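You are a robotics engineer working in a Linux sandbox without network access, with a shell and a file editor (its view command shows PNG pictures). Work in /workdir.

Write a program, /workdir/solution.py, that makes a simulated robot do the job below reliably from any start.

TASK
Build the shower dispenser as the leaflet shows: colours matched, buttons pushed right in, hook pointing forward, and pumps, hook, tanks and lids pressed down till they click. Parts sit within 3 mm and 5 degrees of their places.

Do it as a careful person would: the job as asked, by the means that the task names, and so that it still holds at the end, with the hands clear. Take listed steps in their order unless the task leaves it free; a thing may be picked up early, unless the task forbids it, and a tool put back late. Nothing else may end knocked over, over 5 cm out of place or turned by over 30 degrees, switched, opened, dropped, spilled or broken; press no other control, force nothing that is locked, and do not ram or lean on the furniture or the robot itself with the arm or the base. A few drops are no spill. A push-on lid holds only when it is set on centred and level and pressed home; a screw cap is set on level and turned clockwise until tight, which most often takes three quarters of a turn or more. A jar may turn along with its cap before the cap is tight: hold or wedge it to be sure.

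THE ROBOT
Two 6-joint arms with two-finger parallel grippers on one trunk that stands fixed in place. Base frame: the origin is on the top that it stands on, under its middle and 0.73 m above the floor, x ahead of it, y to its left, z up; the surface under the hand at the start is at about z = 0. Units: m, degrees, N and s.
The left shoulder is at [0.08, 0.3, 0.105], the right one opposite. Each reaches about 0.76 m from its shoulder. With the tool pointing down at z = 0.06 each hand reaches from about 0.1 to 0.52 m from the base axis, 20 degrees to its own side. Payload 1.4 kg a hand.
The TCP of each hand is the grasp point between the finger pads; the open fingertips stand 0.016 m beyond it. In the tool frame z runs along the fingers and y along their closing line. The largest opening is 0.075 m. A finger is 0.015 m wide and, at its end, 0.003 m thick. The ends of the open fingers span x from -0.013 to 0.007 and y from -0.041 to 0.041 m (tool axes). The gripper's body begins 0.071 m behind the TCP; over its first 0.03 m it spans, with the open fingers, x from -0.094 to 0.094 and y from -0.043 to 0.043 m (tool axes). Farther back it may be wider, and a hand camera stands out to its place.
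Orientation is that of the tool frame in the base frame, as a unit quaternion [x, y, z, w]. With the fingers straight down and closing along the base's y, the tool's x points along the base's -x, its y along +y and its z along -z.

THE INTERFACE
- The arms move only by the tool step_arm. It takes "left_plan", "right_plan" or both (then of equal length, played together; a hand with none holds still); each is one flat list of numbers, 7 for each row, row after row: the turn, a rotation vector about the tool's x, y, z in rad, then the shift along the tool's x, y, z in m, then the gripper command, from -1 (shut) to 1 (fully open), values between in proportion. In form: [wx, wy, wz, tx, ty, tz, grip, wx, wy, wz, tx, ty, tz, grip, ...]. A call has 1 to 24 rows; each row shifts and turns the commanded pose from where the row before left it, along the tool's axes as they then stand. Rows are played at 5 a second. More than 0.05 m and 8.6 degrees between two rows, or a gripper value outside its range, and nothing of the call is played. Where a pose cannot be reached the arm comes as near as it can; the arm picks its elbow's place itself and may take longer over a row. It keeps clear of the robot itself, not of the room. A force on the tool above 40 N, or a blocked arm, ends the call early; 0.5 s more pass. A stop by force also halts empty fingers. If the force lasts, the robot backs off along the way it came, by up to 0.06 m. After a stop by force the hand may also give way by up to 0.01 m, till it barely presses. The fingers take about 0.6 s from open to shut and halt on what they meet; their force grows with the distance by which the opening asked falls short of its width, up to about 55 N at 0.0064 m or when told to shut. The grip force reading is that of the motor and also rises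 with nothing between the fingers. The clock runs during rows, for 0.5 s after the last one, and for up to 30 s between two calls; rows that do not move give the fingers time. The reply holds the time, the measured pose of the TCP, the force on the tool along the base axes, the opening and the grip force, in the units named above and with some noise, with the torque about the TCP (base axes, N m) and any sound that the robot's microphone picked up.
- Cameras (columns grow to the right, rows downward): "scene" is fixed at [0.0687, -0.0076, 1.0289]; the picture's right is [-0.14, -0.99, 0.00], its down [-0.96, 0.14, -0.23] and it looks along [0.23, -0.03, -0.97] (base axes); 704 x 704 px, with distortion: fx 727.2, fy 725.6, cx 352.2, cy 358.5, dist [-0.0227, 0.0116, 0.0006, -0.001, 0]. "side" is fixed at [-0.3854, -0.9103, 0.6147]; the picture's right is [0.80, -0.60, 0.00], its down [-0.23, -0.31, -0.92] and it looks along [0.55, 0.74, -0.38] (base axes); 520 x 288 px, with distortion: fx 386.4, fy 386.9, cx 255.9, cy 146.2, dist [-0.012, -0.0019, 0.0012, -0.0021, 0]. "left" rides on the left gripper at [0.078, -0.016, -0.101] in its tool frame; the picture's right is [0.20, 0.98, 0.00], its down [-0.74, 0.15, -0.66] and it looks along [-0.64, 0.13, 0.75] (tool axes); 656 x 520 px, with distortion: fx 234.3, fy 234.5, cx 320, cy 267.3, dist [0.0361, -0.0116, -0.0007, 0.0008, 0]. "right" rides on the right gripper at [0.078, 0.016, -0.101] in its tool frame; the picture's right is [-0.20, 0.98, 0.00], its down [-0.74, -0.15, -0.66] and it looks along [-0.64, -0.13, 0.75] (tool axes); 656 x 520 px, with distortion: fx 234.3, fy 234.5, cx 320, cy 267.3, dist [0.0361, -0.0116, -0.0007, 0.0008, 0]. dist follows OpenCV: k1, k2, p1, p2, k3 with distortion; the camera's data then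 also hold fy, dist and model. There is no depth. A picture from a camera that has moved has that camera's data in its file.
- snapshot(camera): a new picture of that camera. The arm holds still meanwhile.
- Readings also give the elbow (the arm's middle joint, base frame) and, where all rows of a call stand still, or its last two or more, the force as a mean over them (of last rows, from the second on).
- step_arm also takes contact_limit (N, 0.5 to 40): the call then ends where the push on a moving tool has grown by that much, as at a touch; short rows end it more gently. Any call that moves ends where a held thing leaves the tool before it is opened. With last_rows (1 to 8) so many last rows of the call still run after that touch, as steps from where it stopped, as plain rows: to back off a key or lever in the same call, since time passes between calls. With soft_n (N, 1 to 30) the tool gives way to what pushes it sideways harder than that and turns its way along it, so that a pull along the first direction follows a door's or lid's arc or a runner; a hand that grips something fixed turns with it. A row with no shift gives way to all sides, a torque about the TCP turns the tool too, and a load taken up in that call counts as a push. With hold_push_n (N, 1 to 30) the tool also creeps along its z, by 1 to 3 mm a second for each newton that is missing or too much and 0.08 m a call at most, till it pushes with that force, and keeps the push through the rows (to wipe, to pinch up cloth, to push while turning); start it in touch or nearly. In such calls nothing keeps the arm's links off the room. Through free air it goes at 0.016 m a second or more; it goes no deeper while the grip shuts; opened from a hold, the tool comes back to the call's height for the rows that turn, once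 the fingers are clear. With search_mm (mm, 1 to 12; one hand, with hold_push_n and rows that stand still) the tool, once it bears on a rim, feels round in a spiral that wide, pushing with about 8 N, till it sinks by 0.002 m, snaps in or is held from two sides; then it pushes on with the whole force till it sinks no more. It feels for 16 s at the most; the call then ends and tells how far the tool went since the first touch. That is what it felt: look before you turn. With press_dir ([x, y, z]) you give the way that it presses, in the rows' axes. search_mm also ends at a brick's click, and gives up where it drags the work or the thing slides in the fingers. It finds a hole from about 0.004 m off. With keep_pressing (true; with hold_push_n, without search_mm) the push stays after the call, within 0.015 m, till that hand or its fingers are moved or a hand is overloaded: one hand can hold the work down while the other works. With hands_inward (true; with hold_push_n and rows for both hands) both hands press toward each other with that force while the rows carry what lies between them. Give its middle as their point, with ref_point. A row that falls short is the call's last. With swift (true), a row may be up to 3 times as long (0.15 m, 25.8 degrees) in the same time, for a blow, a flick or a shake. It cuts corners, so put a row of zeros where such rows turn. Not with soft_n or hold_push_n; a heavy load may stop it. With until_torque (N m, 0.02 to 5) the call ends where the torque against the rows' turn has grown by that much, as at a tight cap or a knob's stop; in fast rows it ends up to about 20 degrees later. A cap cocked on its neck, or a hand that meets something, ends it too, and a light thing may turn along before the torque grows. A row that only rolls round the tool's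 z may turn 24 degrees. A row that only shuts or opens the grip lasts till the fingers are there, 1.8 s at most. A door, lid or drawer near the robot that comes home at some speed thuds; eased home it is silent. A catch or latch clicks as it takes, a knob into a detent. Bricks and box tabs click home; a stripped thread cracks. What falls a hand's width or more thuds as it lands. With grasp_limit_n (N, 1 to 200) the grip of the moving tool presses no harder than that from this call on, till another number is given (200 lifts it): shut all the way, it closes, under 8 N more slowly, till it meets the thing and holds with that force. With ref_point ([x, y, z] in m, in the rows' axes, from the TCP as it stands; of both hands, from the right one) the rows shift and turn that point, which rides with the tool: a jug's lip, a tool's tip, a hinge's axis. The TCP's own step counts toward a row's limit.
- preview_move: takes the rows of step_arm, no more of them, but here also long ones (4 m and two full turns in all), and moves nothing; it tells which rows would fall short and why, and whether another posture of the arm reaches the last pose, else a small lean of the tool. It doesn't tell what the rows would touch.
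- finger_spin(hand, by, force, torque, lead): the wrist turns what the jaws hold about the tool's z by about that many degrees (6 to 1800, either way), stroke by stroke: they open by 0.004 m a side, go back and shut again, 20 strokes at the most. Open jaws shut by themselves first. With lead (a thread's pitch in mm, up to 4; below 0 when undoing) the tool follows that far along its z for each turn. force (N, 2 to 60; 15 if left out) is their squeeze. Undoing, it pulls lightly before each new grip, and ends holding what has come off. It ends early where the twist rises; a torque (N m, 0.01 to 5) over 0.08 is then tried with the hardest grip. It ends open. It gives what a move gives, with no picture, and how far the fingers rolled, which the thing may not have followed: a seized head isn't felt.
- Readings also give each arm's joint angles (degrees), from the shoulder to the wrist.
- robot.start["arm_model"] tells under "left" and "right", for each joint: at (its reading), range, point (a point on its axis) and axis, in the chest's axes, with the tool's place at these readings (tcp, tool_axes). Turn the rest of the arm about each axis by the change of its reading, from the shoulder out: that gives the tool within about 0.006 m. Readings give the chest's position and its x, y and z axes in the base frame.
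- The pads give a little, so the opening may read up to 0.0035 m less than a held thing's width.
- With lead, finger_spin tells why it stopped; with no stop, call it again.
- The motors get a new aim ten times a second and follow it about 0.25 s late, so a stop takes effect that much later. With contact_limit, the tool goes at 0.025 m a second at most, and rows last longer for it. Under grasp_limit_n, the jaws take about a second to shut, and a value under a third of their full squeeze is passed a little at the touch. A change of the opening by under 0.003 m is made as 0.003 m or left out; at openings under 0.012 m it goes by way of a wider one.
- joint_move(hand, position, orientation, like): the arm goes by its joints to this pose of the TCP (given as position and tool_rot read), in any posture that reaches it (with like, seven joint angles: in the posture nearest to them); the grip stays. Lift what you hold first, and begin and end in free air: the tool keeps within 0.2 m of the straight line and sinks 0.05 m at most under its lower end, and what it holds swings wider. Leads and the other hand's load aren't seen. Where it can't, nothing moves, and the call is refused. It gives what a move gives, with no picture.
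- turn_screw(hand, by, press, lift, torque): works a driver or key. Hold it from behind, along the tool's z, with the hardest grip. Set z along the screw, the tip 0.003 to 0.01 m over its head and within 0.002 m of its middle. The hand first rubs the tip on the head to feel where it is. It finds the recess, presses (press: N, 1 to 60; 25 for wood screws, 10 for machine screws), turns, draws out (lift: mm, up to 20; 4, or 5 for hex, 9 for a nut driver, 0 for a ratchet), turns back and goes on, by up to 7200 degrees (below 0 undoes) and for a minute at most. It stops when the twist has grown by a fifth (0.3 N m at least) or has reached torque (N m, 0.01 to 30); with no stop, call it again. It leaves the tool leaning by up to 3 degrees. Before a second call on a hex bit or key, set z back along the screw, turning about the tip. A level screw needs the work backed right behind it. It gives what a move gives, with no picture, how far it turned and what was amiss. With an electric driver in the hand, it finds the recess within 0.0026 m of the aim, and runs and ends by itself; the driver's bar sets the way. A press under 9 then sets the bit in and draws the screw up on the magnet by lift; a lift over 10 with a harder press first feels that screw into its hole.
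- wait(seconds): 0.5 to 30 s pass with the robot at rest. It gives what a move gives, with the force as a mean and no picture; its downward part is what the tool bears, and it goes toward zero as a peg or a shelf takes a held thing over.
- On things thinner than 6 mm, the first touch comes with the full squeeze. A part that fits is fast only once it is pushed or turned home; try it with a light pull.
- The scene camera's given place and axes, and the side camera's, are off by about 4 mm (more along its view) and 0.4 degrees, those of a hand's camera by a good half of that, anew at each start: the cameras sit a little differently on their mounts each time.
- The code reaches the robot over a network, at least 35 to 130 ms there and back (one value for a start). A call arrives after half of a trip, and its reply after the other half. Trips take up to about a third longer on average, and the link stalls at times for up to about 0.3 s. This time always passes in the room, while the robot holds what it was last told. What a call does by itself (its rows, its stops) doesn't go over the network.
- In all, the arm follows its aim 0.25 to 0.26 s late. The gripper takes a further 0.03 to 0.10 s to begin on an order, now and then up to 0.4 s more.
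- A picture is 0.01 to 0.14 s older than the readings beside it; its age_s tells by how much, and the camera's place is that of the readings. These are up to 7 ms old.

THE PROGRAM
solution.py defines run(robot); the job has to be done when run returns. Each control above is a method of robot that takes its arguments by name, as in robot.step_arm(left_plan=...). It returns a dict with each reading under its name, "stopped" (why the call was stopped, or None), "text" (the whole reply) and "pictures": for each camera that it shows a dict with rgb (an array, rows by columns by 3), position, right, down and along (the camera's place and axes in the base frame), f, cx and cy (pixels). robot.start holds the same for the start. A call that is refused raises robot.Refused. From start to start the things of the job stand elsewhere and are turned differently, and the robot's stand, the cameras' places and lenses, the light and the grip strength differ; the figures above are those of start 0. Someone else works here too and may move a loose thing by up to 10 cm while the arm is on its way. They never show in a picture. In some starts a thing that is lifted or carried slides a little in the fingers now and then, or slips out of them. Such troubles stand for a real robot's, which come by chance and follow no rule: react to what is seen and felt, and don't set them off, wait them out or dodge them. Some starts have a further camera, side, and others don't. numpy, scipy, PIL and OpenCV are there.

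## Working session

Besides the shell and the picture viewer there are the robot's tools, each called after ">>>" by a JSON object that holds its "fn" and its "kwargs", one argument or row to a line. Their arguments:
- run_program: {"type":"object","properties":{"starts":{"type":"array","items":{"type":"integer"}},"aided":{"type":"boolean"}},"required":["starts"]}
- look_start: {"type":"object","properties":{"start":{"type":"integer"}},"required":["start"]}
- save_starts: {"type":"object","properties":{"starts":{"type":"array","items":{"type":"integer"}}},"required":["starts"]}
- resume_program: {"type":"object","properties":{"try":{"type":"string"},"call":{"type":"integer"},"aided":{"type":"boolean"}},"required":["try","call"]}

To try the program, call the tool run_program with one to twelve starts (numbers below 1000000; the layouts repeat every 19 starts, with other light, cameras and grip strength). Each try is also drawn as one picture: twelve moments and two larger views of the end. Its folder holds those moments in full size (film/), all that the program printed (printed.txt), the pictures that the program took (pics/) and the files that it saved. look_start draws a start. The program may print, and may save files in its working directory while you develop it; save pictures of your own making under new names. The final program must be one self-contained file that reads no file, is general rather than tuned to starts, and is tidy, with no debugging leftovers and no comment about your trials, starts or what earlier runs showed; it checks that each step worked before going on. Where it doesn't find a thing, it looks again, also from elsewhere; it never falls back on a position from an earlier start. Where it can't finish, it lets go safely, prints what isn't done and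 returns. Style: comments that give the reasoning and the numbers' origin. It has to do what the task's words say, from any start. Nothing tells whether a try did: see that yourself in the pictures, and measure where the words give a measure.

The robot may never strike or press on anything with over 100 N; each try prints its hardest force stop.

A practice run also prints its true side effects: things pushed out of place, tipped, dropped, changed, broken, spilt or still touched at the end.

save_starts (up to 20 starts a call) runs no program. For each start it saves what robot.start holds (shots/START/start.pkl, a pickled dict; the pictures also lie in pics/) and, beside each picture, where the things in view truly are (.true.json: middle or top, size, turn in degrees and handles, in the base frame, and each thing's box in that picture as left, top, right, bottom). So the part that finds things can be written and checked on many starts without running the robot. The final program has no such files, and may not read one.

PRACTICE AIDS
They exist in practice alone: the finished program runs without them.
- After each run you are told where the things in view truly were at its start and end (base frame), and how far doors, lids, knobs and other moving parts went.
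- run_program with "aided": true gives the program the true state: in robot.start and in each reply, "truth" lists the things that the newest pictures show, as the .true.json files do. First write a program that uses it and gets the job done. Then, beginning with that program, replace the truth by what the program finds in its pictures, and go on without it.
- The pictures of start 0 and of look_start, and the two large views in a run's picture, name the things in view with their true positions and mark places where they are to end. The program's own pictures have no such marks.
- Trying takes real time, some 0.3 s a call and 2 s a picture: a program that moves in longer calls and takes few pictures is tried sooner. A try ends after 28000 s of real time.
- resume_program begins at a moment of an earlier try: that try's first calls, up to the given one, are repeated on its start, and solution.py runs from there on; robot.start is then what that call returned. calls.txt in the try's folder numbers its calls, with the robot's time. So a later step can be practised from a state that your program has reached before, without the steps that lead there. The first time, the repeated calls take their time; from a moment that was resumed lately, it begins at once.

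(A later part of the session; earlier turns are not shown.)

>>> {"fn": "run_program", "kwargs": {
  "starts": [1124,1125,1126,1127,1128,1129,1130,1131,1132,1133,1134,1135],
  "aided": true
}}

```text
start 1124: the program ran to its end; ended at 1840 s after 789 calls; force stops 0; side effects: none; picture: runs/030_start1124/film.png
truly, at the start (base frame, m): blue push button middle [0.226, -0.241, 0.023], turned -123.0 degrees; pink push button middle [0.277, 0.244, 0.023], turned 51.0 degrees; green push button middle [0.198, 0.365, 0.023], turned -33.0 degrees; pump unit middle [0.45, 0.158, 0.024], turned 148.0 degrees; blue shampoo tank middle [0.412, -0.125, 0.06], turned -90.0 degrees; blue tank lid middle [0.305, 0.404, 0.021], turned 13.0 degrees; pump unit middle [0.477, 0.294, 0.017], turned 23.0 degrees; pink conditioner tank middle [0.445, 0.368, 0.039], turned 40.0 degrees; pink tank lid middle [0.451, -0.293, 0.018], turned 179.0 degrees; pump unit middle [0.347, -0.276, 0.024], turned 133.0 degrees; green body wash tank middle [0.369, 0.285, 0.039], turned 175.0 degrees; green tank lid middle [0.335, -0.153, 0.021], turned -134.0 degrees; flannel hook middle [0.235, -0.136, 0.02], turned 91.0 degrees; dispenser body middle [0.318, 0.062, 0.057], turned -90.0 degrees; brown work board middle [0.322, 0.075, 0.01], turned -90.0 degrees; dispenser leaflet middle [0.592, 0.058, 0.133], turned -91.0 degrees
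truly, at the end (base frame, m): blue push button middle [0.28, 0.138, 0.037], turned -90.0 degrees; pink push button middle [0.28, 0.075, 0.037], turned 90.0 degrees; green push button middle [0.281, 0.011, 0.037], turned 90.0 degrees; pump unit middle [0.326, 0.011, 0.055], turned 153.0 degrees; blue shampoo tank middle [0.325, 0.139, 0.11], turned -89.0 degrees; blue tank lid middle [0.325, 0.139, 0.16], turned -179.0 degrees; pump unit middle [0.326, 0.075, 0.055], turned 168.0 degrees; pink conditioner tank middle [0.326, 0.075, 0.11], turned -89.0 degrees; pink tank lid middle [0.326, 0.075, 0.16], turned -89.0 degrees; pump unit middle [0.325, 0.139, 0.055], turned -145.0 degrees; green body wash tank middle [0.326, 0.011, 0.11], turned -89.0 degrees; green tank lid middle [0.326, 0.011, 0.16], turned -179.0 degrees; flannel hook middle [0.31, -0.036, 0.062], turned -90.0 degrees
Setback: the pink button has shifted in the fingers.
Setback: the pink lid has shifted in the fingers.
All parts are in their places.

start 1125: the program ran to its end; ended at 1393 s after 620 calls; force stops 0; side effects: none; picture: runs/030_start1125/film.png
truly, at the start (base frame, m): blue push button middle [0.237, -0.235, 0.023], turned -90.0 degrees; pink push button middle [0.237, 0.148, 0.023], turned 145.0 degrees; green push button middle [0.223, 0.231, 0.023], turned 12.0 degrees; pump unit middle [0.343, 0.172, 0.024], turned -130.0 degrees; blue shampoo tank middle [0.412, -0.175, 0.06], turned -90.0 degrees; blue tank lid middle [0.322, 0.33, 0.021], turned -90.0 degrees; pump unit middle [0.472, 0.328, 0.018], turned 26.0 degrees; pink conditioner tank middle [0.406, 0.328, 0.039], turned -82.0 degrees; pink tank lid middle [0.439, -0.302, 0.021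], turned -179.0 degrees; pump unit middle [0.462, -0.115, 0.024], turned -93.0 degrees; green body wash tank middle [0.446, 0.207, 0.039], turned 9.0 degrees; green tank lid middle [0.33, -0.272, 0.021], turned -78.0 degrees; flannel hook middle [0.267, -0.168, 0.02], turned -72.0 degrees; small yellow t-shirt middle [0.407, 0.529, 0.028], its own corners (two of the hem, then the upper outer ends) [[0.344, 0.547, 0.002], [0.373, 0.46, 0.002], [0.403, 0.433, 0.001], [0.363, 0.611, 0.001]], the middle of its top edge [0.507, 0.508, 0.002], 20% lying open; brown work board middle [0.322, 0.025, 0.01], turned -90.0 degrees; dispenser body middle [0.318, 0.012, 0.057], turned -90.0 degrees
truly, at the end (base frame, m): blue push button middle [0.28, 0.089, 0.037], turned -90.0 degrees; pink push button middle [0.28, 0.025, 0.037], turned 90.0 degrees; green push button middle [0.28, -0.039, 0.037], turned -90.0 degrees; pump unit middle [0.325, 0.089, 0.055], turned -163.0 degrees; blue shampoo tank middle [0.325, 0.089, 0.11], turned -90.0 degrees; blue tank lid middle [0.325, 0.089, 0.16], turned 90.0 degrees; pump unit middle [0.325, -0.039, 0.055], turned -178.0 degrees; pink conditioner tank middle [0.325, 0.025, 0.11], turned -180.0 degrees; pink tank lid middle [0.325, 0.025, 0.16], turned -89.0 degrees; pump unit middle [0.325, 0.025, 0.055], turned -112.0 degrees; green body wash tank middle [0.325, -0.039, 0.11], turned -90.0 degrees; green tank lid middle [0.325, -0.039, 0.16], turned 90.0 degrees; flannel hook middle [0.309, -0.085, 0.062], turned -90.0 degrees
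Setback: the left arm was stopped (stopped in row 8 (left hand): the held thing left the tool; the commanded pose is now the measured one).
All parts are in their places.

start 1126: the program ran to its end; ended at 1421 s after 653 calls; force stops 0; side effects: none; picture: runs/030_start1126/film.png
truly, at the start (base frame, m): blue push button middle [0.186, -0.42, 0.023], turned -8.0 degrees; pink push button middle [0.227, 0.078, 0.023], turned 151.0 degrees; green push button middle [0.237, 0.185, 0.023], turned -90.0 degrees; pump unit middle [0.474, 0.017, 0.018], turned 42.0 degrees; blue shampoo tank middle [0.401, -0.286, 0.039], turned -94.0 degrees; blue tank lid middle [0.309, 0.22, 0.021], turned 88.0 degrees; pump unit middle [0.438, -0.135, 0.024], turned -129.0 degrees; pink conditioner tank middle [0.434, 0.187, 0.039], turned -82.0 degrees; pink tank lid middle [0.398, -0.418, 0.021], turned 116.0 degrees; pump unit middle [0.322, -0.265, 0.035], turned -90.0 degrees; green body wash tank middle [0.412, 0.105, 0.06], turned -90.0 degrees; green tank lid middle [0.322, -0.35, 0.021], turned -90.0 degrees; flannel hook middle [0.276, -0.257, 0.02], turned 73.0 degrees; small yellow t-shirt middle [0.407, 0.429, 0.028], its own corners (two of the hem, then the upper outer ends) [[0.344, 0.447, 0.002], [0.373, 0.36, 0.002], [0.403, 0.333, 0.001], [0.363, 0.511, 0.001]], the middle of its top edge [0.507, 0.408, 0.002], 20% lying open; dispenser body middle [0.318, -0.088, 0.057], turned -90.0 degrees; brown work board middle [0.322, -0.075, 0.01], turned -90.0 degrees
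truly, at the end (base frame, m): blue push button middle [0.28, -0.011, 0.037], turned 90.0 degrees; pink push button middle [0.28, -0.075, 0.037], turned 90.0 degrees; green push button middle [0.28, -0.139, 0.037], turned -90.0 degrees; pump unit middle [0.325, -0.139, 0.055], turned -140.0 degrees; blue shampoo tank middle [0.325, -0.011, 0.11], turned -180.0 degrees; blue tank lid middle [0.325, -0.011, 0.16], turned 90.0 degrees; pump unit middle [0.325, -0.011, 0.055], turned -155.0 degrees; pink conditioner tank middle [0.325, -0.075, 0.11], turned -90.0 degrees; pink tank lid middle [0.325, -0.075, 0.16], turned -180.0 degrees; pump unit middle [0.325, -0.075, 0.055], turned 153.0 degrees; green body wash tank middle [0.325, -0.139, 0.11], turned -89.0 degrees; green tank lid middle [0.325, -0.139, 0.16], turned 91.0 degrees; flannel hook middle [0.31, -0.186, 0.062], turned -90.0 degrees
All parts are in their places.

start 1127: the program ran to its end; ended at 1508 s after 594 calls; force stops 0; side effects: none; picture: runs/030_start1127/film.png
truly, at the start (base frame, m): blue push button middle [0.149, -0.266, 0.023], turned -117.0 degrees; pink push button middle [0.163, 0.201, 0.023], turned 29.0 degrees; green push button middle [0.163, 0.308, 0.023], turned -176.0 degrees; pump unit middle [0.355, -0.025, 0.024], turned -114.0 degrees; blue shampoo tank middle [0.321, -0.106, 0.039], turned 154.0 degrees; blue tank lid middle [0.238, 0.404, 0.021], turned 87.0 degrees; pump unit middle [0.273, 0.243, 0.024], turned 128.0 degrees; pink conditioner tank middle [0.344, 0.363, 0.039], turned 99.0 degrees; pink tank lid middle [0.359, -0.2, 0.021], turned 93.0 degrees; pump unit middle [0.285, -0.284, 0.024], turned -157.0 degrees; green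 body wash tank middle [0.356, 0.21, 0.039], turned -70.0 degrees; green tank lid middle [0.272, -0.2, 0.021], turned -90.0 degrees; flannel hook middle [0.184, -0.115, 0.036], turned -90.0 degrees; dispenser leaflet middle [0.535, 0.166, 0.133], turned -90.0 degrees; brown work board middle [0.272, 0.075, 0.01], turned -90.0 degrees; dispenser body middle [0.268, 0.062, 0.057], turned -90.0 degrees
truly, at the end (base frame, m): blue push button middle [0.23, 0.138, 0.037], turned 90.0 degrees; pink push button middle [0.23, 0.074, 0.037], turned -90.0 degrees; green push button middle [0.163, 0.308, 0.023], turned -176.0 degrees; pump unit middle [0.275, 0.011, 0.055], turned -175.0 degrees; blue shampoo tank middle [0.321, -0.106, 0.039], turned 153.0 degrees; blue tank lid middle [0.238, 0.404, 0.021], turned 87.0 degrees; pump unit middle [0.275, 0.139, 0.055], turned 173.0 degrees; pink conditioner tank middle [0.344, 0.363, 0.039], turned 99.0 degrees; pink tank lid middle [0.359, -0.2, 0.021], turned 93.0 degrees; pump unit middle [0.275, 0.075, 0.055], turned -157.0 degrees; green body wash tank middle [0.356, 0.21, 0.039], turned -69.0 degrees; green tank lid middle [0.272, -0.2, 0.021], turned -90.0 degrees; flannel hook middle [0.164, -0.158, 0.036], turned -89.0 degrees; small yellow t-shirt middle [0.357, 0.579, 0.028], its own corners (two of the hem, then the upper outer ends) [[0.294, 0.597, 0.002], [0.323, 0.51, 0.002], [0.353, 0.483, 0.001], [0.313, 0.661, 0.001]], the middle of its top edge [0.457, 0.558, 0.002], 20% lying open
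failed <run_path>.Trouble: the green button does not go home
Not done: green button, hook, blue tank, pink tank, green tank, blue lid, pink lid, green lid.

start 1128: the program ran to its end; ended at 1614 s after 725 calls; force stops 0; side effects: none; picture: runs/030_start1128/film.png
truly, at the start (base frame, m): blue push button middle [0.218, -0.228, 0.023], turned 78.0 degrees; pink push button middle [0.224, 0.147, 0.023], turned 32.0 degrees; green push button middle [0.233, 0.264, 0.023], turned 169.0 degrees; pump unit middle [0.414, 0.294, 0.024], turned -14.0 degrees; blue shampoo tank middle [0.384, -0.152, 0.039], turned 161.0 degrees; blue tank lid middle [0.323, 0.344, 0.021], turned 140.0 degrees; pump unit middle [0.498, 0.352, 0.012], turned -127.0 degrees; pink conditioner tank middle [0.435, 0.224, 0.039], turned -68.0 degrees; pink tank lid middle [0.331, -0.238, 0.021], turned -111.0 degrees; pump unit middle [0.433, -0.291, 0.024], turned 158.0 degrees; green body wash tank middle [0.445, 0.142, 0.039], turned 118.0 degrees; green tank lid middle [0.296, -0.354, 0.016], turned -49.0 degrees; flannel hook middle [0.223, -0.16, 0.02], turned 35.0 degrees; small yellow t-shirt middle [0.407, 0.529, 0.028], its own corners (two of the hem, then the upper outer ends) [[0.344, 0.547, 0.002], [0.373, 0.46, 0.002], [0.403, 0.433, 0.001], [0.363, 0.611, 0.001]], the middle of its top edge [0.507, 0.508, 0.002], 20% lying open; brown work board middle [0.322, 0.025, 0.01], turned -90.0 degrees; dispenser body middle [0.318, 0.012, 0.057], turned -90.0 degrees
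truly, at the end (base frame, m): blue push button middle [0.28, 0.089, 0.037], turned -90.0 degrees; pink push button middle [0.28, 0.025, 0.037], turned 90.0 degrees; green push button middle [0.28, -0.039, 0.037], turned 90.0 degrees; pump unit middle [0.325, 0.089, 0.055], turned -178.0 degrees; blue shampoo tank middle [0.325, 0.089, 0.11], turned 90.0 degrees; blue tank lid middle [0.325, 0.089, 0.16], turned 90.0 degrees; pump unit middle [0.325, 0.025, 0.055], turned -60.0 degrees; pink conditioner tank middle [0.325, 0.025, 0.11], turned -90.0 degrees; pink tank lid middle [0.325, 0.025, 0.16], turned -89.0 degrees; pump unit middle [0.325, -0.039, 0.055], turned -149.0 degrees; green body wash tank middle [0.325, -0.039, 0.11], turned -90.0 degrees; green tank lid middle [0.325, -0.039, 0.16], turned 91.0 degrees; flannel hook middle [0.31, -0.085, 0.062], turned -90.0 degrees
All parts are in their places.

start 1129: the program ran to its end; ended at 1436 s after 653 calls; force stops 0; side effects: none; picture: runs/030_start1129/film.png
truly, at the start (base frame, m): blue push button middle [0.241, -0.373, 0.023], turned -62.0 degrees; pink push button middle [0.251, 0.079, 0.023], turned 75.0 degrees; green push button middle [0.237, 0.185, 0.023], turned -90.0 degrees; pump unit middle [0.55, 0.166, 0.012], turned 18.0 degrees; blue shampoo tank middle [0.341, -0.27, 0.039], turned -41.0 degrees; blue tank lid middle [0.312, 0.252, 0.021], turned -91.0 degrees; pump unit middle [0.453, 0.226, 0.024], turned 145.0 degrees; pink conditioner tank middle [0.387, 0.177, 0.039], turned -179.0 degrees; pink tank lid middle [0.383, -0.446, 0.017], turned 10.0 degrees; pump unit middle [0.432, -0.21, 0.024], turned 143.0 degrees; green body wash tank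 middle [0.406, 0.059, 0.039], turned -82.0 degrees; green tank lid middle [0.322, -0.35, 0.021], turned -90.0 degrees; flannel hook middle [0.215, -0.238, 0.02], turned -96.0 degrees; small yellow t-shirt middle [0.407, 0.429, 0.028], its own corners (two of the hem, then the upper outer ends) [[0.344, 0.447, 0.002], [0.373, 0.36, 0.002], [0.403, 0.333, 0.001], [0.363, 0.511, 0.001]], the middle of its top edge [0.507, 0.408, 0.002], 20% lying open; dispenser body middle [0.318, -0.088, 0.057], turned -90.0 degrees; brown work board middle [0.322, -0.075, 0.01], turned -90.0 degrees
truly, at the end (base frame, m): blue push button middle [0.28, -0.012, 0.037], turned -90.0 degrees; pink push button middle [0.28, -0.076, 0.037], turned 90.0 degrees; green push button middle [0.28, -0.139, 0.037], turned -90.0 degrees; pump unit middle [0.325, -0.075, 0.055], turned -158.0 degrees; blue shampoo tank middle [0.325, -0.011, 0.11], turned 90.0 degrees; blue tank lid middle [0.325, -0.011, 0.16], turned -180.0 degrees; pump unit middle [0.325, -0.011, 0.055], turned -170.0 degrees; pink conditioner tank middle [0.325, -0.075, 0.11], turned 180.0 degrees; pink tank lid middle [0.325, -0.075, 0.16], turned 179.0 degrees; pump unit middle [0.325, -0.139, 0.055], turned 142.0 degrees; green body wash tank middle [0.325, -0.139, 0.11], turned -89.0 degrees; green tank lid middle [0.325, -0.139, 0.16], turned -89.0 degrees; flannel hook middle [0.31, -0.186, 0.062], turned -90.0 degrees
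Setback: the right arm was stopped (out of reach).
All parts are in their places.

start 1130: the program ran to its end; ended at 1703 s after 702 calls; force stops 0; side effects: none; picture: runs/030_start1130/film.png
truly, at the start (base frame, m): blue push button middle [0.173, -0.226, 0.023], turned 159.0 degrees; pink push button middle [0.221, 0.253, 0.023], turned 29.0 degrees; green push button middle [0.172, 0.327, 0.023], turned 121.0 degrees; pump unit middle [0.34, 0.186, 0.024], turned -88.0 degrees; blue shampoo tank middle [0.381, -0.113, 0.039], turned 2.0 degrees; blue tank lid middle [0.272, 0.38, 0.021], turned -90.0 degrees; pump unit middle [0.436, 0.32, 0.012], turned -43.0 degrees; pink conditioner tank middle [0.362, 0.355, 0.06], turned -90.0 degrees; pink tank lid middle [0.37, -0.281, 0.021], turned -18.0 degrees; pump unit middle [0.307, -0.115, 0.024], turned 52.0 degrees; green body wash tank middle [0.288, 0.308, 0.039], turned 173.0 degrees; green tank lid middle [0.265, -0.255, 0.021], turned -5.0 degrees; flannel hook middle [0.19, -0.091, 0.02], turned -38.0 degrees; dispenser leaflet middle [0.545, 0.074, 0.133], turned -89.0 degrees; brown work board middle [0.272, 0.075, 0.01], turned -90.0 degrees; dispenser body middle [0.268, 0.062, 0.057], turned -90.0 degrees
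truly, at the end (base frame, m): blue push button middle [0.23, 0.139, 0.037], turned -90.0 degrees; pink push button middle [0.23, 0.075, 0.037], turned -90.0 degrees; green push button middle [0.23, 0.011, 0.037], turned -90.0 degrees; pump unit middle [0.275, 0.075, 0.055], turned -171.0 degrees; blue shampoo tank middle [0.276, 0.139, 0.11], turned 90.0 degrees; blue tank lid middle [0.276, 0.139, 0.16], turned 90.0 degrees; pump unit middle [0.276, 0.139, 0.055], turned 175.0 degrees; pink conditioner tank middle [0.275, 0.075, 0.11], turned 180.0 degrees; pink tank lid middle [0.275, 0.075, 0.16], turned 90.0 degrees; pump unit middle [0.275, 0.011, 0.055], turned -154.0 degrees; green body wash tank middle [0.275, 0.011, 0.11], turned -90.0 degrees; green tank lid middle [0.275, 0.011, 0.16], turned -90.0 degrees; flannel hook middle [0.26, -0.036, 0.062], turned -90.0 degrees; small yellow t-shirt middle [0.357, 0.579, 0.028], its own corners (two of the hem, then the upper outer ends) [[0.294, 0.597, 0.002], [0.323, 0.51, 0.002], [0.353, 0.483, 0.001], [0.313, 0.661, 0.001]], the middle of its top edge [0.457, 0.558, 0.002], 20% lying open
All parts are in their places.

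start 1131: the program ran to its end; ended at 1540 s after 709 calls; force stops 0; side effects: none; picture: runs/030_start1131/film.png
truly, at the start (base frame, m): blue push button middle [0.198, -0.425, 0.023], turned 169.0 degrees; pink push button middle [0.237, 0.105, 0.023], turned -90.0 degrees; green push button middle [0.224, 0.166, 0.023], turned -161.0 degrees; pump unit middle [0.293, 0.158, 0.024], turned 110.0 degrees; blue shampoo tank middle [0.431, -0.262, 0.039], turned -57.0 degrees; blue tank lid middle [0.322, 0.23, 0.021], turned -90.0 degrees; pump unit middle [0.424, -0.125, 0.024], turned 118.0 degrees; pink conditioner tank middle [0.426, 0.151, 0.039], turned 2.0 degrees; pink tank lid middle [0.445, -0.407, 0.021], turned 92.0 degrees; pump unit middle [0.353, -0.338, 0.024], turned -155.0 degrees; green body wash tank middle [0.413, 0.069, 0.039], turned 64.0 degrees; green tank lid middle [0.316, -0.439, 0.02], turned -115.0 degrees; flannel hook middle [0.256, -0.341, 0.02], turned -102.0 degrees; small yellow t-shirt middle [0.407, 0.429, 0.028], its own corners (two of the hem, then the upper outer ends) [[0.344, 0.447, 0.002], [0.373, 0.36, 0.002], [0.403, 0.333, 0.001], [0.363, 0.511, 0.001]], the middle of its top edge [0.507, 0.408, 0.002], 20% lying open; dispenser body middle [0.318, -0.088, 0.057], turned -90.0 degrees; brown work board middle [0.322, -0.075, 0.01], turned -90.0 degrees
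truly, at the end (base frame, m): blue push button middle [0.281, -0.012, 0.037], turned -90.0 degrees; pink push button middle [0.28, -0.075, 0.037], turned -90.0 degrees; green push button middle [0.28, -0.14, 0.037], turned 90.0 degrees; pump unit middle [0.325, -0.139, 0.055], turned 141.0 degrees; blue shampoo tank middle [0.326, -0.011, 0.11], turned 90.0 degrees; blue tank lid middle [0.326, -0.011, 0.16], turned -90.0 degrees; pump unit middle [0.325, -0.075, 0.055], turned 157.0 degrees; pink conditioner tank middle [0.325, -0.075, 0.11], turned 90.0 degrees; pink tank lid middle [0.325, -0.075, 0.16], turned -90.0 degrees; pump unit middle [0.326, -0.011, 0.055], turned -174.0 degrees; green body wash tank middle [0.325, -0.139, 0.11], turned 90.0 degrees; green tank lid middle [0.325, -0.139, 0.16], turned 90.0 degrees; flannel hook middle [0.31, -0.186, 0.062], turned -90.0 degrees
All parts are in their places.

start 1132: the program ran to its end; ended at 1487 s after 646 calls; force stops 0; side effects: none; picture: runs/030_start1132/film.png
truly, at the start (base frame, m): blue push button middle [0.164, -0.175, 0.023], turned -57.0 degrees; pink push button middle [0.157, 0.204, 0.023], turned 168.0 degrees; green push button middle [0.146, 0.36, 0.023], turned 170.0 degrees; pump unit middle [0.332, 0.011, 0.024], turned -76.0 degrees; blue shampoo tank middle [0.332, -0.11, 0.039], turned 9.0 degrees; blue tank lid middle [0.272, 0.38, 0.021], turned -90.0 degrees; pump unit middle [0.452, 0.314, 0.012], turned 19.0 degrees; pink conditioner tank middle [0.357, 0.322, 0.039], turned 141.0 degrees; pink tank lid middle [0.332, -0.279, 0.021], turned -6.0 degrees; pump unit middle [0.478, -0.211, 0.012], turned 54.0 degrees; green body wash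 tank middle [0.366, 0.216, 0.039], turned -96.0 degrees; green tank lid middle [0.272, -0.2, 0.021], turned -90.0 degrees; flannel hook middle [0.184, -0.115, 0.036], turned -90.0 degrees; dispenser leaflet middle [0.542, 0.061, 0.133], turned -92.0 degrees; dispenser body middle [0.268, 0.062, 0.057], turned -90.0 degrees; brown work board middle [0.272, 0.075, 0.01], turned -90.0 degrees
truly, at the end (base frame, m): blue push button middle [0.23, 0.14, 0.037], turned 90.0 degrees; pink push button middle [0.23, 0.075, 0.037], turned 90.0 degrees; green push button middle [0.23, 0.012, 0.037], turned -90.0 degrees; pump unit middle [0.275, 0.075, 0.055], turned 33.0 degrees; blue shampoo tank middle [0.275, 0.139, 0.11], turned 90.0 degrees; blue tank lid middle [0.275, 0.139, 0.16], turned 90.0 degrees; pump unit middle [0.275, 0.139, 0.055], turned 170.0 degrees; pink conditioner tank middle [0.275, 0.075, 0.11], turned -180.0 degrees; pink tank lid middle [0.275, 0.075, 0.16], turned 90.0 degrees; pump unit middle [0.275, 0.011, 0.055], turned -169.0 degrees; green body wash tank middle [0.275, 0.011, 0.11], turned -90.0 degrees; green tank lid middle [0.275, 0.011, 0.16], turned -90.0 degrees; flannel hook middle [0.26, -0.035, 0.062], turned -90.0 degrees; small yellow t-shirt middle [0.357, 0.579, 0.028], its own corners (two of the hem, then the upper outer ends) [[0.294, 0.597, 0.002], [0.323, 0.51, 0.002], [0.353, 0.483, 0.001], [0.313, 0.661, 0.001]], the middle of its top edge [0.457, 0.558, 0.002], 20% lying open
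All parts are in their places.

start 1133: the program ran to its end; ended at 2106 s after 682 calls; force stops 0; side effects: none; picture: runs/030_start1133/film.png
truly, at the start (base frame, m): blue push button middle [0.288, -0.363, 0.023], turned -170.0 degrees; pink push button middle [0.271, 0.116, 0.023], turned -60.0 degrees; green push button middle [0.195, 0.258, 0.023], turned -41.0 degrees; pump unit middle [0.418, -0.132, 0.024], turned -134.0 degrees; blue shampoo tank middle [0.337, -0.199, 0.039], turned 164.0 degrees; blue tank lid middle [0.322, 0.28, 0.021], turned -90.0 degrees; pump unit middle [0.362, 0.147, 0.024], turned 107.0 degrees; pink conditioner tank middle [0.431, 0.287, 0.039], turned -104.0 degrees; pink tank lid middle [0.412, -0.325, 0.021], turned -90.0 degrees; pump unit middle [0.42, -0.381, 0.024], turned -128.0 degrees; green body wash tank middle [0.432, 0.123, 0.039], turned 40.0 degrees; green tank lid middle [0.322, -0.3, 0.021], turned -90.0 degrees; flannel hook middle [0.227, -0.28, 0.02], turned 149.0 degrees; small yellow t-shirt middle [0.407, 0.479, 0.028], its own corners (two of the hem, then the upper outer ends) [[0.344, 0.497, 0.002], [0.373, 0.41, 0.002], [0.403, 0.383, 0.001], [0.363, 0.561, 0.001]], the middle of its top edge [0.507, 0.458, 0.002], 20% lying open; dispenser body middle [0.318, -0.038, 0.057], turned -90.0 degrees; brown work board middle [0.322, -0.025, 0.01], turned -90.0 degrees
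truly, at the end (base frame, m): blue push button middle [0.288, -0.363, 0.023], turned -170.0 degrees; pink push button middle [0.271, 0.116, 0.023], turned -60.0 degrees; green push button middle [0.195, 0.258, 0.023], turned -41.0 degrees; pump unit middle [0.325, -0.025, 0.055], turned -156.0 degrees; blue shampoo tank middle [0.227, 0.178, 0.039], turned 122.0 degrees; blue tank lid middle [0.322, 0.28, 0.021], turned -90.0 degrees; pump unit middle [0.325, 0.039, 0.055], turned 148.0 degrees; pink conditioner tank middle [0.431, 0.287, 0.039], turned -112.0 degrees; pink tank lid middle [0.218, -0.037, 0.021], turned -30.0 degrees; pump unit middle [0.378, -0.357, 0.024], turned -99.0 degrees; green body wash tank middle [0.432, 0.123, 0.039], turned 45.0 degrees; green tank lid middle [0.219, 0.052, 0.021], turned -30.0 degrees; flannel hook middle [0.228, -0.281, 0.02], turned 149.0 degrees
Setback: the pump is not where it was.
Setback: the pump is not to be found.
Setback: the pump is not to be found.
Setback: the pump is not to be found.
Setback: the pump is not to be found.
Setback: the pump is not to be found.
Setback: the pump is not to be found.
Setback: the pump is not to be found.
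Setback: the blue tank is not where it was.
Setback: the pump is not where it was.
Setback: the pump is not to be found.
Setback: the right arm is held up.
Setback: the right arm is held up.
failed <run_path>.Trouble: the pump does not go home
Not done: pump, blue button, pink button, green button, hook, blue tank, pink tank, green tank, blue lid, pink lid, green lid.

start 1134: the program ran to its end; ended at 1513 s after 659 calls; force stops 0; side effects: none; picture: runs/030_start1134/film.png
truly, at the start (base frame, m): blue push button middle [0.248, -0.262, 0.023], turned -100.0 degrees; pink push button middle [0.26, 0.244, 0.023], turned 77.0 degrees; green push button middle [0.2, 0.3, 0.023], turned -159.0 degrees; pump unit middle [0.54, 0.398, 0.012], turned 32.0 degrees; blue shampoo tank middle [0.4, -0.204, 0.039], turned -72.0 degrees; blue tank lid middle [0.303, 0.334, 0.021], turned -19.0 degrees; pump unit middle [0.412, 0.251, 0.024], turned 176.0 degrees; pink conditioner tank middle [0.412, 0.305, 0.06], turned -90.0 degrees; pink tank lid middle [0.419, -0.32, 0.021], turned -93.0 degrees; pump unit middle [0.434, -0.114, 0.024], turned 144.0 degrees; green body wash tank middle [0.406, 0.178, 0.039], turned 157.0 degrees; green tank lid middle [0.326, -0.321, 0.021], turned 63.0 degrees; flannel hook middle [0.234, -0.165, 0.036], turned -90.0 degrees; small yellow t-shirt middle [0.407, 0.529, 0.028], its own corners (two of the hem, then the upper outer ends) [[0.344, 0.547, 0.002], [0.373, 0.46, 0.002], [0.403, 0.433, 0.001], [0.363, 0.611, 0.001]], the middle of its top edge [0.507, 0.508, 0.002], 20% lying open; brown work board middle [0.322, 0.025, 0.01], turned -90.0 degrees; dispenser body middle [0.317, 0.012, 0.057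], turned -90.0 degrees
truly, at the end (base frame, m): blue push button middle [0.28, 0.089, 0.037], turned 90.0 degrees; pink push button middle [0.28, 0.025, 0.037], turned 90.0 degrees; green push button middle [0.28, -0.039, 0.037], turned -90.0 degrees; pump unit middle [0.325, 0.025, 0.055], turned 70.0 degrees; blue shampoo tank middle [0.325, 0.089, 0.11], turned 89.0 degrees; blue tank lid middle [0.325, 0.089, 0.16], turned 179.0 degrees; pump unit middle [0.325, 0.089, 0.055], turned -178.0 degrees; pink conditioner tank middle [0.325, 0.025, 0.11], turned -90.0 degrees; pink tank lid middle [0.325, 0.025, 0.16], turned -1.0 degrees; pump unit middle [0.325, -0.039, 0.055], turned -173.0 degrees; green body wash tank middle [0.325, -0.039, 0.11], turned -90.0 degrees; green tank lid middle [0.325, -0.039, 0.16], turned 90.0 degrees; flannel hook middle [0.309, -0.085, 0.062], turned -90.0 degrees
All parts are in their places.

start 1135: the program ran to its end; ended at 527 s after 185 calls; force stops 0; side effects: none; picture: runs/030_start1135/film.png
truly, at the start (base frame, m): blue push button middle [0.175, -0.229, 0.023], turned 20.0 degrees; pink push button middle [0.221, 0.249, 0.023], turned -119.0 degrees; green push button middle [0.156, 0.361, 0.023], turned 118.0 degrees; pump unit middle [0.407, -0.008, 0.024], turned 140.0 degrees; blue shampoo tank middle [0.305, -0.093, 0.039], turned 4.0 degrees; blue tank lid middle [0.272, 0.38, 0.021], turned -90.0 degrees; pump unit middle [0.342, 0.116, 0.024], turned 150.0 degrees; pink conditioner tank middle [0.392, 0.397, 0.039], turned -14.0 degrees; pink tank lid middle [0.378, -0.29, 0.02], turned -57.0 degrees; pump unit middle [0.095, 0.038, 0.012], turned 166.0 degrees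; green body wash tank middle [0.39, 0.242, 0.039], turned -1.0 degrees; green tank lid middle [0.278, -0.233, 0.021], turned 83.0 degrees; flannel hook middle [0.178, -0.09, 0.02], turned 141.0 degrees; dispenser leaflet middle [0.542, 0.075, 0.133], turned -90.0 degrees; brown work board middle [0.272, 0.075, 0.01], turned -90.0 degrees; dispenser body middle [0.268, 0.062, 0.057], turned -90.0 degrees
truly, at the end (base frame, m): blue push button middle [0.175, -0.229, 0.023], turned 20.0 degrees; pink push button middle [0.221, 0.249, 0.023], turned -119.0 degrees; green push button middle [0.156, 0.361, 0.023], turned 118.0 degrees; pump unit middle [0.275, 0.075, 0.055], turned -161.0 degrees; blue shampoo tank middle [0.305, -0.093, 0.039], turned 5.0 degrees; blue tank lid middle [0.272, 0.38, 0.021], turned -90.0 degrees; pump unit middle [0.342, 0.116, 0.024], turned 150.0 degrees; pink conditioner tank middle [0.392, 0.397, 0.039], turned -15.0 degrees; pink tank lid middle [0.379, -0.291, 0.02], turned -58.0 degrees; pump unit middle [0.275, 0.139, 0.055], turned 19.0 degrees; green body wash tank middle [0.39, 0.242, 0.039], turned -1.0 degrees; green tank lid middle [0.278, -0.233, 0.021], turned 83.0 degrees; flannel hook middle [0.178, -0.09, 0.02], turned 142.0 degrees; small yellow t-shirt middle [0.357, 0.579, 0.028], its own corners (two of the hem, then the upper outer ends) [[0.294, 0.597, 0.002], [0.323, 0.51, 0.002], [0.353, 0.483, 0.001], [0.313, 0.661, 0.001]], the middle of its top edge [0.457, 0.558, 0.002], 20% lying open
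Setback: the left arm is held up.
Setback: the left arm is held up.
Setback: the left arm is held up.
Setback: the left arm is held up.
Setback: the left arm is held up.
Setback: the left arm is held up.
Setback: the left arm is held up.
Setback: the left arm is held up.
failed <run_path>.Trouble: the pump does not go home
Not done: pump, blue button, pink button, green button, hook, blue tank, pink tank, green tank, blue lid, pink lid, green lid.
```

```bash
cd /workdir/runs; for s in 1127 1133 1135; do wc -l 030_start$s/trace.txt; done; cat ../dev/tr.sh; cut -c1-190 030_start1135/trace.txt | head -120
```

```text
864 030_start1127/trace.txt
763 030_start1133/trace.txt
231 030_start1135/trace.txt
#!/bin/bash
# tr.sh RUN [from] [to] : compact trace
awk -v a=${2:-0} -v b=${3:-99999} '{if ($1 ~ /^[0-9]+$/) n=$1} n+0>=a && n+0<=b' /workdir/runs/$1/trace.txt | grep -v "TEXT head pan" | grep -v "reg .* True" | grep -v "review .* lost \[\] missing \[\]" | sed -E 's/^ *([0-9]+) +[0-9.]+ /\1 /; s/ +/ /g; s/\[ /[/g; s/ \]/]/g; s/\. / /g; s/\.\]/]/g; s/ [0-9.]+s / /; s/ [0-9.]+s$//' | cut -c1-220
   0    0.0 START 19:43:06
  10   28.4   reg left True 0.81/563 x2 [-1.87  0.11  0.73 -1.88  5.05  2.15] 0.1s
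  13   36.8   reg left True 0.77/516 x2 [ 0.42 -0.20  0.35 -1.93 -2.39  3.22] 0.1s
  17   50.0   reg left True 0.83/552 x2 [ 0.61 -0.01  0.54 -0.35 -3.58 -3.39] 0.1s
  20   60.1   reg left True 0.92/414 x2 [ 0.28 -0.15 -0.13 -0.93 -1.31  1.27] 0.1s
  25   79.1   reg right True 0.73/591 x2 [ 1.76  0.34 -2.75 -5.47 -6.54  3.25] 0.1s
  28   88.5   reg right True 0.80/381 x2 [ 0.15 -0.46  0.24 -1.78 -0.50  2.82] 0.1s
  30   91.5   reg right True 0.82/408 x2 [-0.27 -0.08 -0.45 -0.15  1.51  0.44] 0.1s
  33   98.4   reg right True 0.71/551 x2 [-0.08 -0.32  0.23 -0.67  0.78 -0.77] 0.1s
  36  108.5   review False lost [] missing ['green button'] 6.0s
  36  108.5  look_at [65.  0. 25.]
  39  124.0   reg right True 0.77/373 x2 [-0.37 -0.17 -0.07 -0.39  1.04 -2.41] 0.1s
  39  124.0   review True lost [] missing ['green button'] 0.1s
  39  124.0  look_at [  65. -150.   25.]
  41  129.8   reg right True 0.82/312 x2 [-0.30 -0.13 -0.00 -0.59  1.46  0.31] 0.1s
  41  129.8   review True lost [] missing [] 0.5s
  41  129.8 ADVANCE ['pump', 'pump', 'pump']
  44  137.6   review False lost ['green button'] missing [] 0.6s
  44  137.6  pick pump [-173.  -25.   12.] up[-1. -0. -0.] cost 4.1 left lean 20 w24 0.8s true [-173.  -24.   12.] tilt 90 yaw 166.0, est-true [ 0.3 -0.7 -0.2]
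  44  137.6  pick pump [140. -71.  24.] up[-1. -0.  0.] cost 3.8 right lean 10 w24 0.8s true [139. -70.  24.] tilt 90 yaw 140.0, est-true [ 1.  -0.5 -0.2]
  44  137.6  pick pump [400. 476.  12.] up[-1. -0. -0.] cost inf left lean 90 w24 0.9s true [74. 54. 24.] tilt 90 yaw 150.0, est-true [325.5 421.7 -12.2]
  44  137.6  pick pump [140. -71.  24.] up[-1. -0.  0.] cost 3.8 right lean 10 w24 0.0s true [139. -70.  24.] tilt 90 yaw 140.0, est-true [ 1.  -0.5 -0.2]
  47  151.3   reg right True 0.58/66 x7 [ 0.12  0.00  0.13 -0.04 -0.83 -0.16] 0.3s
  47  151.3   review True lost [] missing [] 0.2s
  47  151.3  pick pump [140. -71.  24.] up[-0.92  0.4   0.03] cost 3.2 right lean 15 w24 0.0s true [139. -70.  24.] tilt 90 yaw 140.0, est-true [ 0.6 -0.6  0.2]
  49  156.9   settle x2 1.4 [ 0.07 -0.40 -0.28 -2.27  0.57 -4.12]
  50  158.9   glide [-0.27  0.94  1.33] F [3.4 2.6 3.9]
  51  161.3   fingers 0.0 -> 22.5 55.2
  52  163.5   glide [-0.72 -0.43 -0.92] F [-5.2 -3.6 -2.3]
  53  163.5   reg right True 0.63/105 x7 [ 0.01 -0.05 -0.11 -0.23  0.22 -0.13] 0.3s
  53  163.5   hand 0.84/39 [-0.02  1.45 -0.13 -0.03  0.06  0.21] gap 22.5
  53  163.5     true [138. -71.  71.] tilt 90 yaw 137.0, est-true [ 0.3 -0.   0.1]
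  53  163.5  place stage [-100.   10.   24.] up[-1.  0.  0.] lean 12
  56  170.9   reg right True 0.90/218 x2 [-0.39  0.27  0.19  3.12 -0.02  1.89] 0.1s
  56  170.9   hand 0.84/41 [-0.05  0.75 -0.14  0.21  0.04 -0.10] gap 22.5
  56  170.9     true [-98.   8.  65.] tilt 91 yaw -123.0, est-true [ 0.4 -0.5 -0.1]
  57  173.3   glide [-1.15 -1.82 -0.79] F [2.5 4.6 0.9]
  58  174.9   glide [-1.06 -1.06  2.29] F [ 0.5 -0.9  2.8]
  59  176.7   fingers 31.0 -> 30.5 0.0
  60  179.1   glide [-0.15 -1.55 -2.79] F [ 0.5 -0.1 -2.1]
  60  179.1  pick pump [-100.   10.   24.] up[-1.  0.  0.] cost 1.7 left lean 50 w24 0.0s true [-101.   10.   24.] tilt 90 yaw -120.0, est-true [ 1.   0.  -0.2]
  66  199.5   reg left True 0.77/201 x2 [-0.26  0.29  0.57  1.01  1.39  1.38] 0.1s
  66  199.5   review True lost [] missing [] 0.1s
  66  199.5  pick pump [-99.  10.  24.] up[-1.  0. -0.] cost 1.1 left lean 50 w24 0.0s true [-101.   10.   24.] tilt 90 yaw -120.0, est-true [ 1.5 -0.5  0.1]
  68  204.6   settle x2 1.0 [ 0.25 -0.13 -0.09 -1.04  0.96 -0.45]
  69  206.6   glide [-0.55  0.99 -0.1 ] F [ 0.7 -0.9  2.6]
  70  209.0   fingers 0.0 -> 22.7 55.1
  71  211.0   glide [-0.89  0.62 -3.11] F [ 2.9  0.4 -2.6]
  72  211.0   reg left True 0.78/180 x2 [ 0.05  0.02 -0.06  0.02  0.07  0.23] 0.1s
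  72  211.0   hand 0.83/65 [ 0.04  0.15  0.05 -0.59 -0.09 -3.55] gap 22.7
  72  211.0     true [-102.   11.   68.] tilt 90 yaw 92.0, est-true [ 0.5 -0.3  1.1]
  72  211.0  place SEAT10 [ 8. 13. 75.] up[0. 0. 1.] lean 40
  75  219.2   reg left True 0.89/269 x2 [-0.12  0.22 -0.69  1.20  0.48 -0.24] 0.1s
  75  219.2   hand 0.83/63 [-0.07 -0.02 -0.05  0.46 -0.05 -0.64] gap 22.7
  75  219.2     true [  6.  13. 109.] tilt 1 yaw -164.0, est-true [1.  0.1 1.6]
  76  222.1   settle x1 0.4 [-0.19 -0.09 -0.23 -0.02 -0.41 -0.29]
  77  222.1   reg left True 0.88/263 x2 [ 0.08  0.05  0.12  0.58 -0.44  0.24] 0.1s
  77  222.1   hand 0.81/63 [-0.04 -0.12 -0.02  0.21 -0.05 -0.36] gap 23.0
  77  222.1     true [ 7. 14. 87.] tilt 0 yaw -164.0, est-true [ 0.6 -0.1  1.8]
  77  222.1  gate [-0.23  0.11  0.01  0.09  0.95  0.81]
  78  224.7   glide [ 0.12  0.24 -0.37] F [ 0.6 -0.8  2.1]
  80  225.9   reg left True 0.86/260 x2 [-0.08 -0.04  0.01 -0.26  0.25 -0.16] 0.1s
  80  225.9   hand 0.78/60 [-0.01  0.11 -0.02  0.10  0.08 -0.10] gap 22.7
  80  225.9     true [ 7. 13. 73.] tilt 0 yaw -164.0, est-true [1.  0.3 1.7]
  80  225.9  sink True [ 0.51  0.35 -0.28]
  81  228.4   fingers 31.0 -> 31.0 0.0
  82  231.4   glide [ 0.77  1.3  -2.49] F [-0.2  0.3 -2.6]
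  82  231.4 ADVANCE ['pump', 'pump', 'pump']
  82  231.4  push pump left cost 1.0 lean 15 0.1s
  84  236.9   reg left True 0.92/310 x2 [-0.16 -0.12  0.06 -1.00 -0.96 -1.90] 0.1s
  84  236.9   measure 3.2 0.72/60 [-0.77 -0.22 -0.02 -0.07  0.83  3.15] true [ 7. 13. 56.] tilt 0 yaw -161.0, est-true [0.4 0.8 2.2]
  88  246.3   settle x4 0.7 [ 0.05 -0.20  0.20  0.39  0.55 -0.96]
  89  247.7   glide [ 1.08 -0.57  1.68] F [-0.4 -1.5  3. ]
  90  249.3   bear 10 [-0.53 -0.98 -0.15] F [ 1.1 -0.8 11.2] lag 2.2
  91  250.9   TEXT heard: snap
  91  250.9   bear 18 [-2.16 -1.45 -1.44] F [-2.4  2.9 16.4] lag 3.9
  93  254.5   glide [ 0.07  1.25 -2.98] F [-1.2  1.8 -2.4]
  93  254.5 HOME pump true [ 7. 13. 55.] tilt 0 yaw -161.0, est-true [0.5 0.  0. ]
  93  254.5 ADVANCE ['pump', 'pump']
  96  262.1   review False lost ['green button'] missing [] 0.5s
  96  262.1  pick pump [-173.  -25.   13.] up[-1.  0. -0.] cost 4.0 left lean 43 w24 0.9s true [-173.  -24.   12.] tilt 90 yaw 166.0, est-true [-0.2 -0.9  0.6]
  96  262.1  pick pump [400. 476.  12.] up[-1. -0. -0.] cost inf left lean 90 w24 0.9s true [74. 54. 24.] tilt 90 yaw 150.0, est-true [325.5 421.7 -12.2]
  96  262.1  pick pump [-173.  -25.   13.] up[-1.  0. -0.] cost 4.0 left lean 43 w24 0.0s true [-173.  -24.   12.] tilt 90 yaw 166.0, est-true [-0.2 -0.9  0.6]
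  99  273.9   reg left True 0.81/144 x2 [-0.12  0.39 -0.35  2.40  1.53 -0.10] 0.1s
  99  273.9   review True lost [] missing [] 0.1s
  99  273.9  pick pump [-173.  -26.   12.] up[-1.  0. -0.] cost 3.7 left lean 42 w24 0.0s true [-173.  -24.   12.] tilt 90 yaw 166.0, est-true [ 0.2 -2.1  0.2]
 101  278.8   settle x2 0.4 [-0.06 -0.02  0.18 -0.30 -0.43  0.04]
 102  280.8   glide [-0.47 -0.06  0.51] F [ 1.  -0.3  2.3]
 103  283.2   fingers 0.0 -> 22.5 54.9
 104  285.2   glide [-0.76  1.73 -2.18] F [-0.4 -0.8 -2.1]
 105  285.2   reg left True 0.79/159 x2 [ 0.29  0.13  0.11  0.32 -0.99  0.58] 0.1s
 105  285.2   hand 0.77/66 [-0.04 -0.33 -0.21  0.08 -0.80 -0.42] gap 22.5
 105  285.2     true [-176.  -23.   55.] tilt 90 yaw 166.0, est-true [ 0.6 -0.5  0.7]
 105  285.2  place SEAT10 [ 8. 77. 75.] up[0. 0. 1.] lean 51
 108  294.0   reg left True 0.86/236 x2 [-0.28 -0.19 -0.75 -0.38 -0.05  0.60] 0.1s
 108  294.0   hand 0.74/68 [ 0.14  0.09  0.16  0.34 -0.13 -0.41] gap 22.5
 108  294.0     true [  7.  77. 107.] tilt 1 yaw 21.0, est-true [ 0.3 -0.2  0.7]
 109  296.6   settle x1 0.4 [ 0.07 -0.13  0.05 -1.46  0.10  1.77]
 110  296.6   reg left True 0.87/225 x2 [ 0.05 -0.00  0.00  0.39 -0.55  0.20] 0.1s
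 110  296.6   hand 0.71/68 [ 0.03 -0.01  0.02  0.18 -0.05 -0.29] gap 22.5
 110  296.6     true [ 8. 78. 85.] tilt 0 yaw 21.0, est-true [ 0.  -0.3  1.2]
 110  296.6  gate [ 0.11  0.18  0.08  0.54  0.69 -1.78]
 111  299.2   glide [0.82 0.61 9.24] F [-4.4 -1.1  6.8]
 112  300.9   bear 4 [-2.15  0.49  3.46] F [ 1.1 -0.6  1. ] lag 3.3
 113  302.4   bear 7 [-3.59 -0.87 -3.77] F [ 2.  -0.1  4.3] lag 4.7
 115  303.6   reg left True 0.87/230 x2 [ 0.14 -0.01  0.06  0.72 -0.27  0.45] 0.1s
 115  303.6   hand 0.64/61 [ 0.10  0.74  0.12  0.27 -0.04 -0.04] gap 22.5
 115  303.6     true [ 7. 77. 72.] tilt 1 yaw 21.0, est-true [-0.2  0.5  1.7]
 115  303.6  sink True [-0.72  0.45 -1.33]
 116  306.1   fingers 31.0 -> 31.5 0.0
 117  309.1   glide [ 0.62  1.1  -1.83] F [ 0.7 -0.2 -2.1]
 117  309.1 ADVANCE ['pump', 'pump']
 117  309.1  push pump left cost 0.7 lean 10 0.1s
 119  314.6   reg left True 0.92/301 x2 [-0.21 -0.25  0.29 -2.37 -0.92 -1.66] 0.1s
 119  314.6   measure 2.9 0.72/61 [-0.40 -0.17  0.04 -0.35  0.99  2.86] true [ 7. 77. 56.] tilt 0 yaw 19.0, est-true [0.1 1.  1.9]
 120  317.6   settle x1 0.9 [ 0.08 -0.07  0.10  0.97 -0.15  0.14]
 121  319.0   glide [0.73 0.18 1.27] F [-0.3 -1.5  3.5]
 122  320.6   bear 10 [-1.02 -1.06 -0.15] F [0.9 0.1 9.2] lag 1.8
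 123  322.1   bear 18 [-1.33 -1.59 -1.26] F [-0.9  0.8 16.3] lag 3.2
 124  323.7   TEXT heard: snap
```

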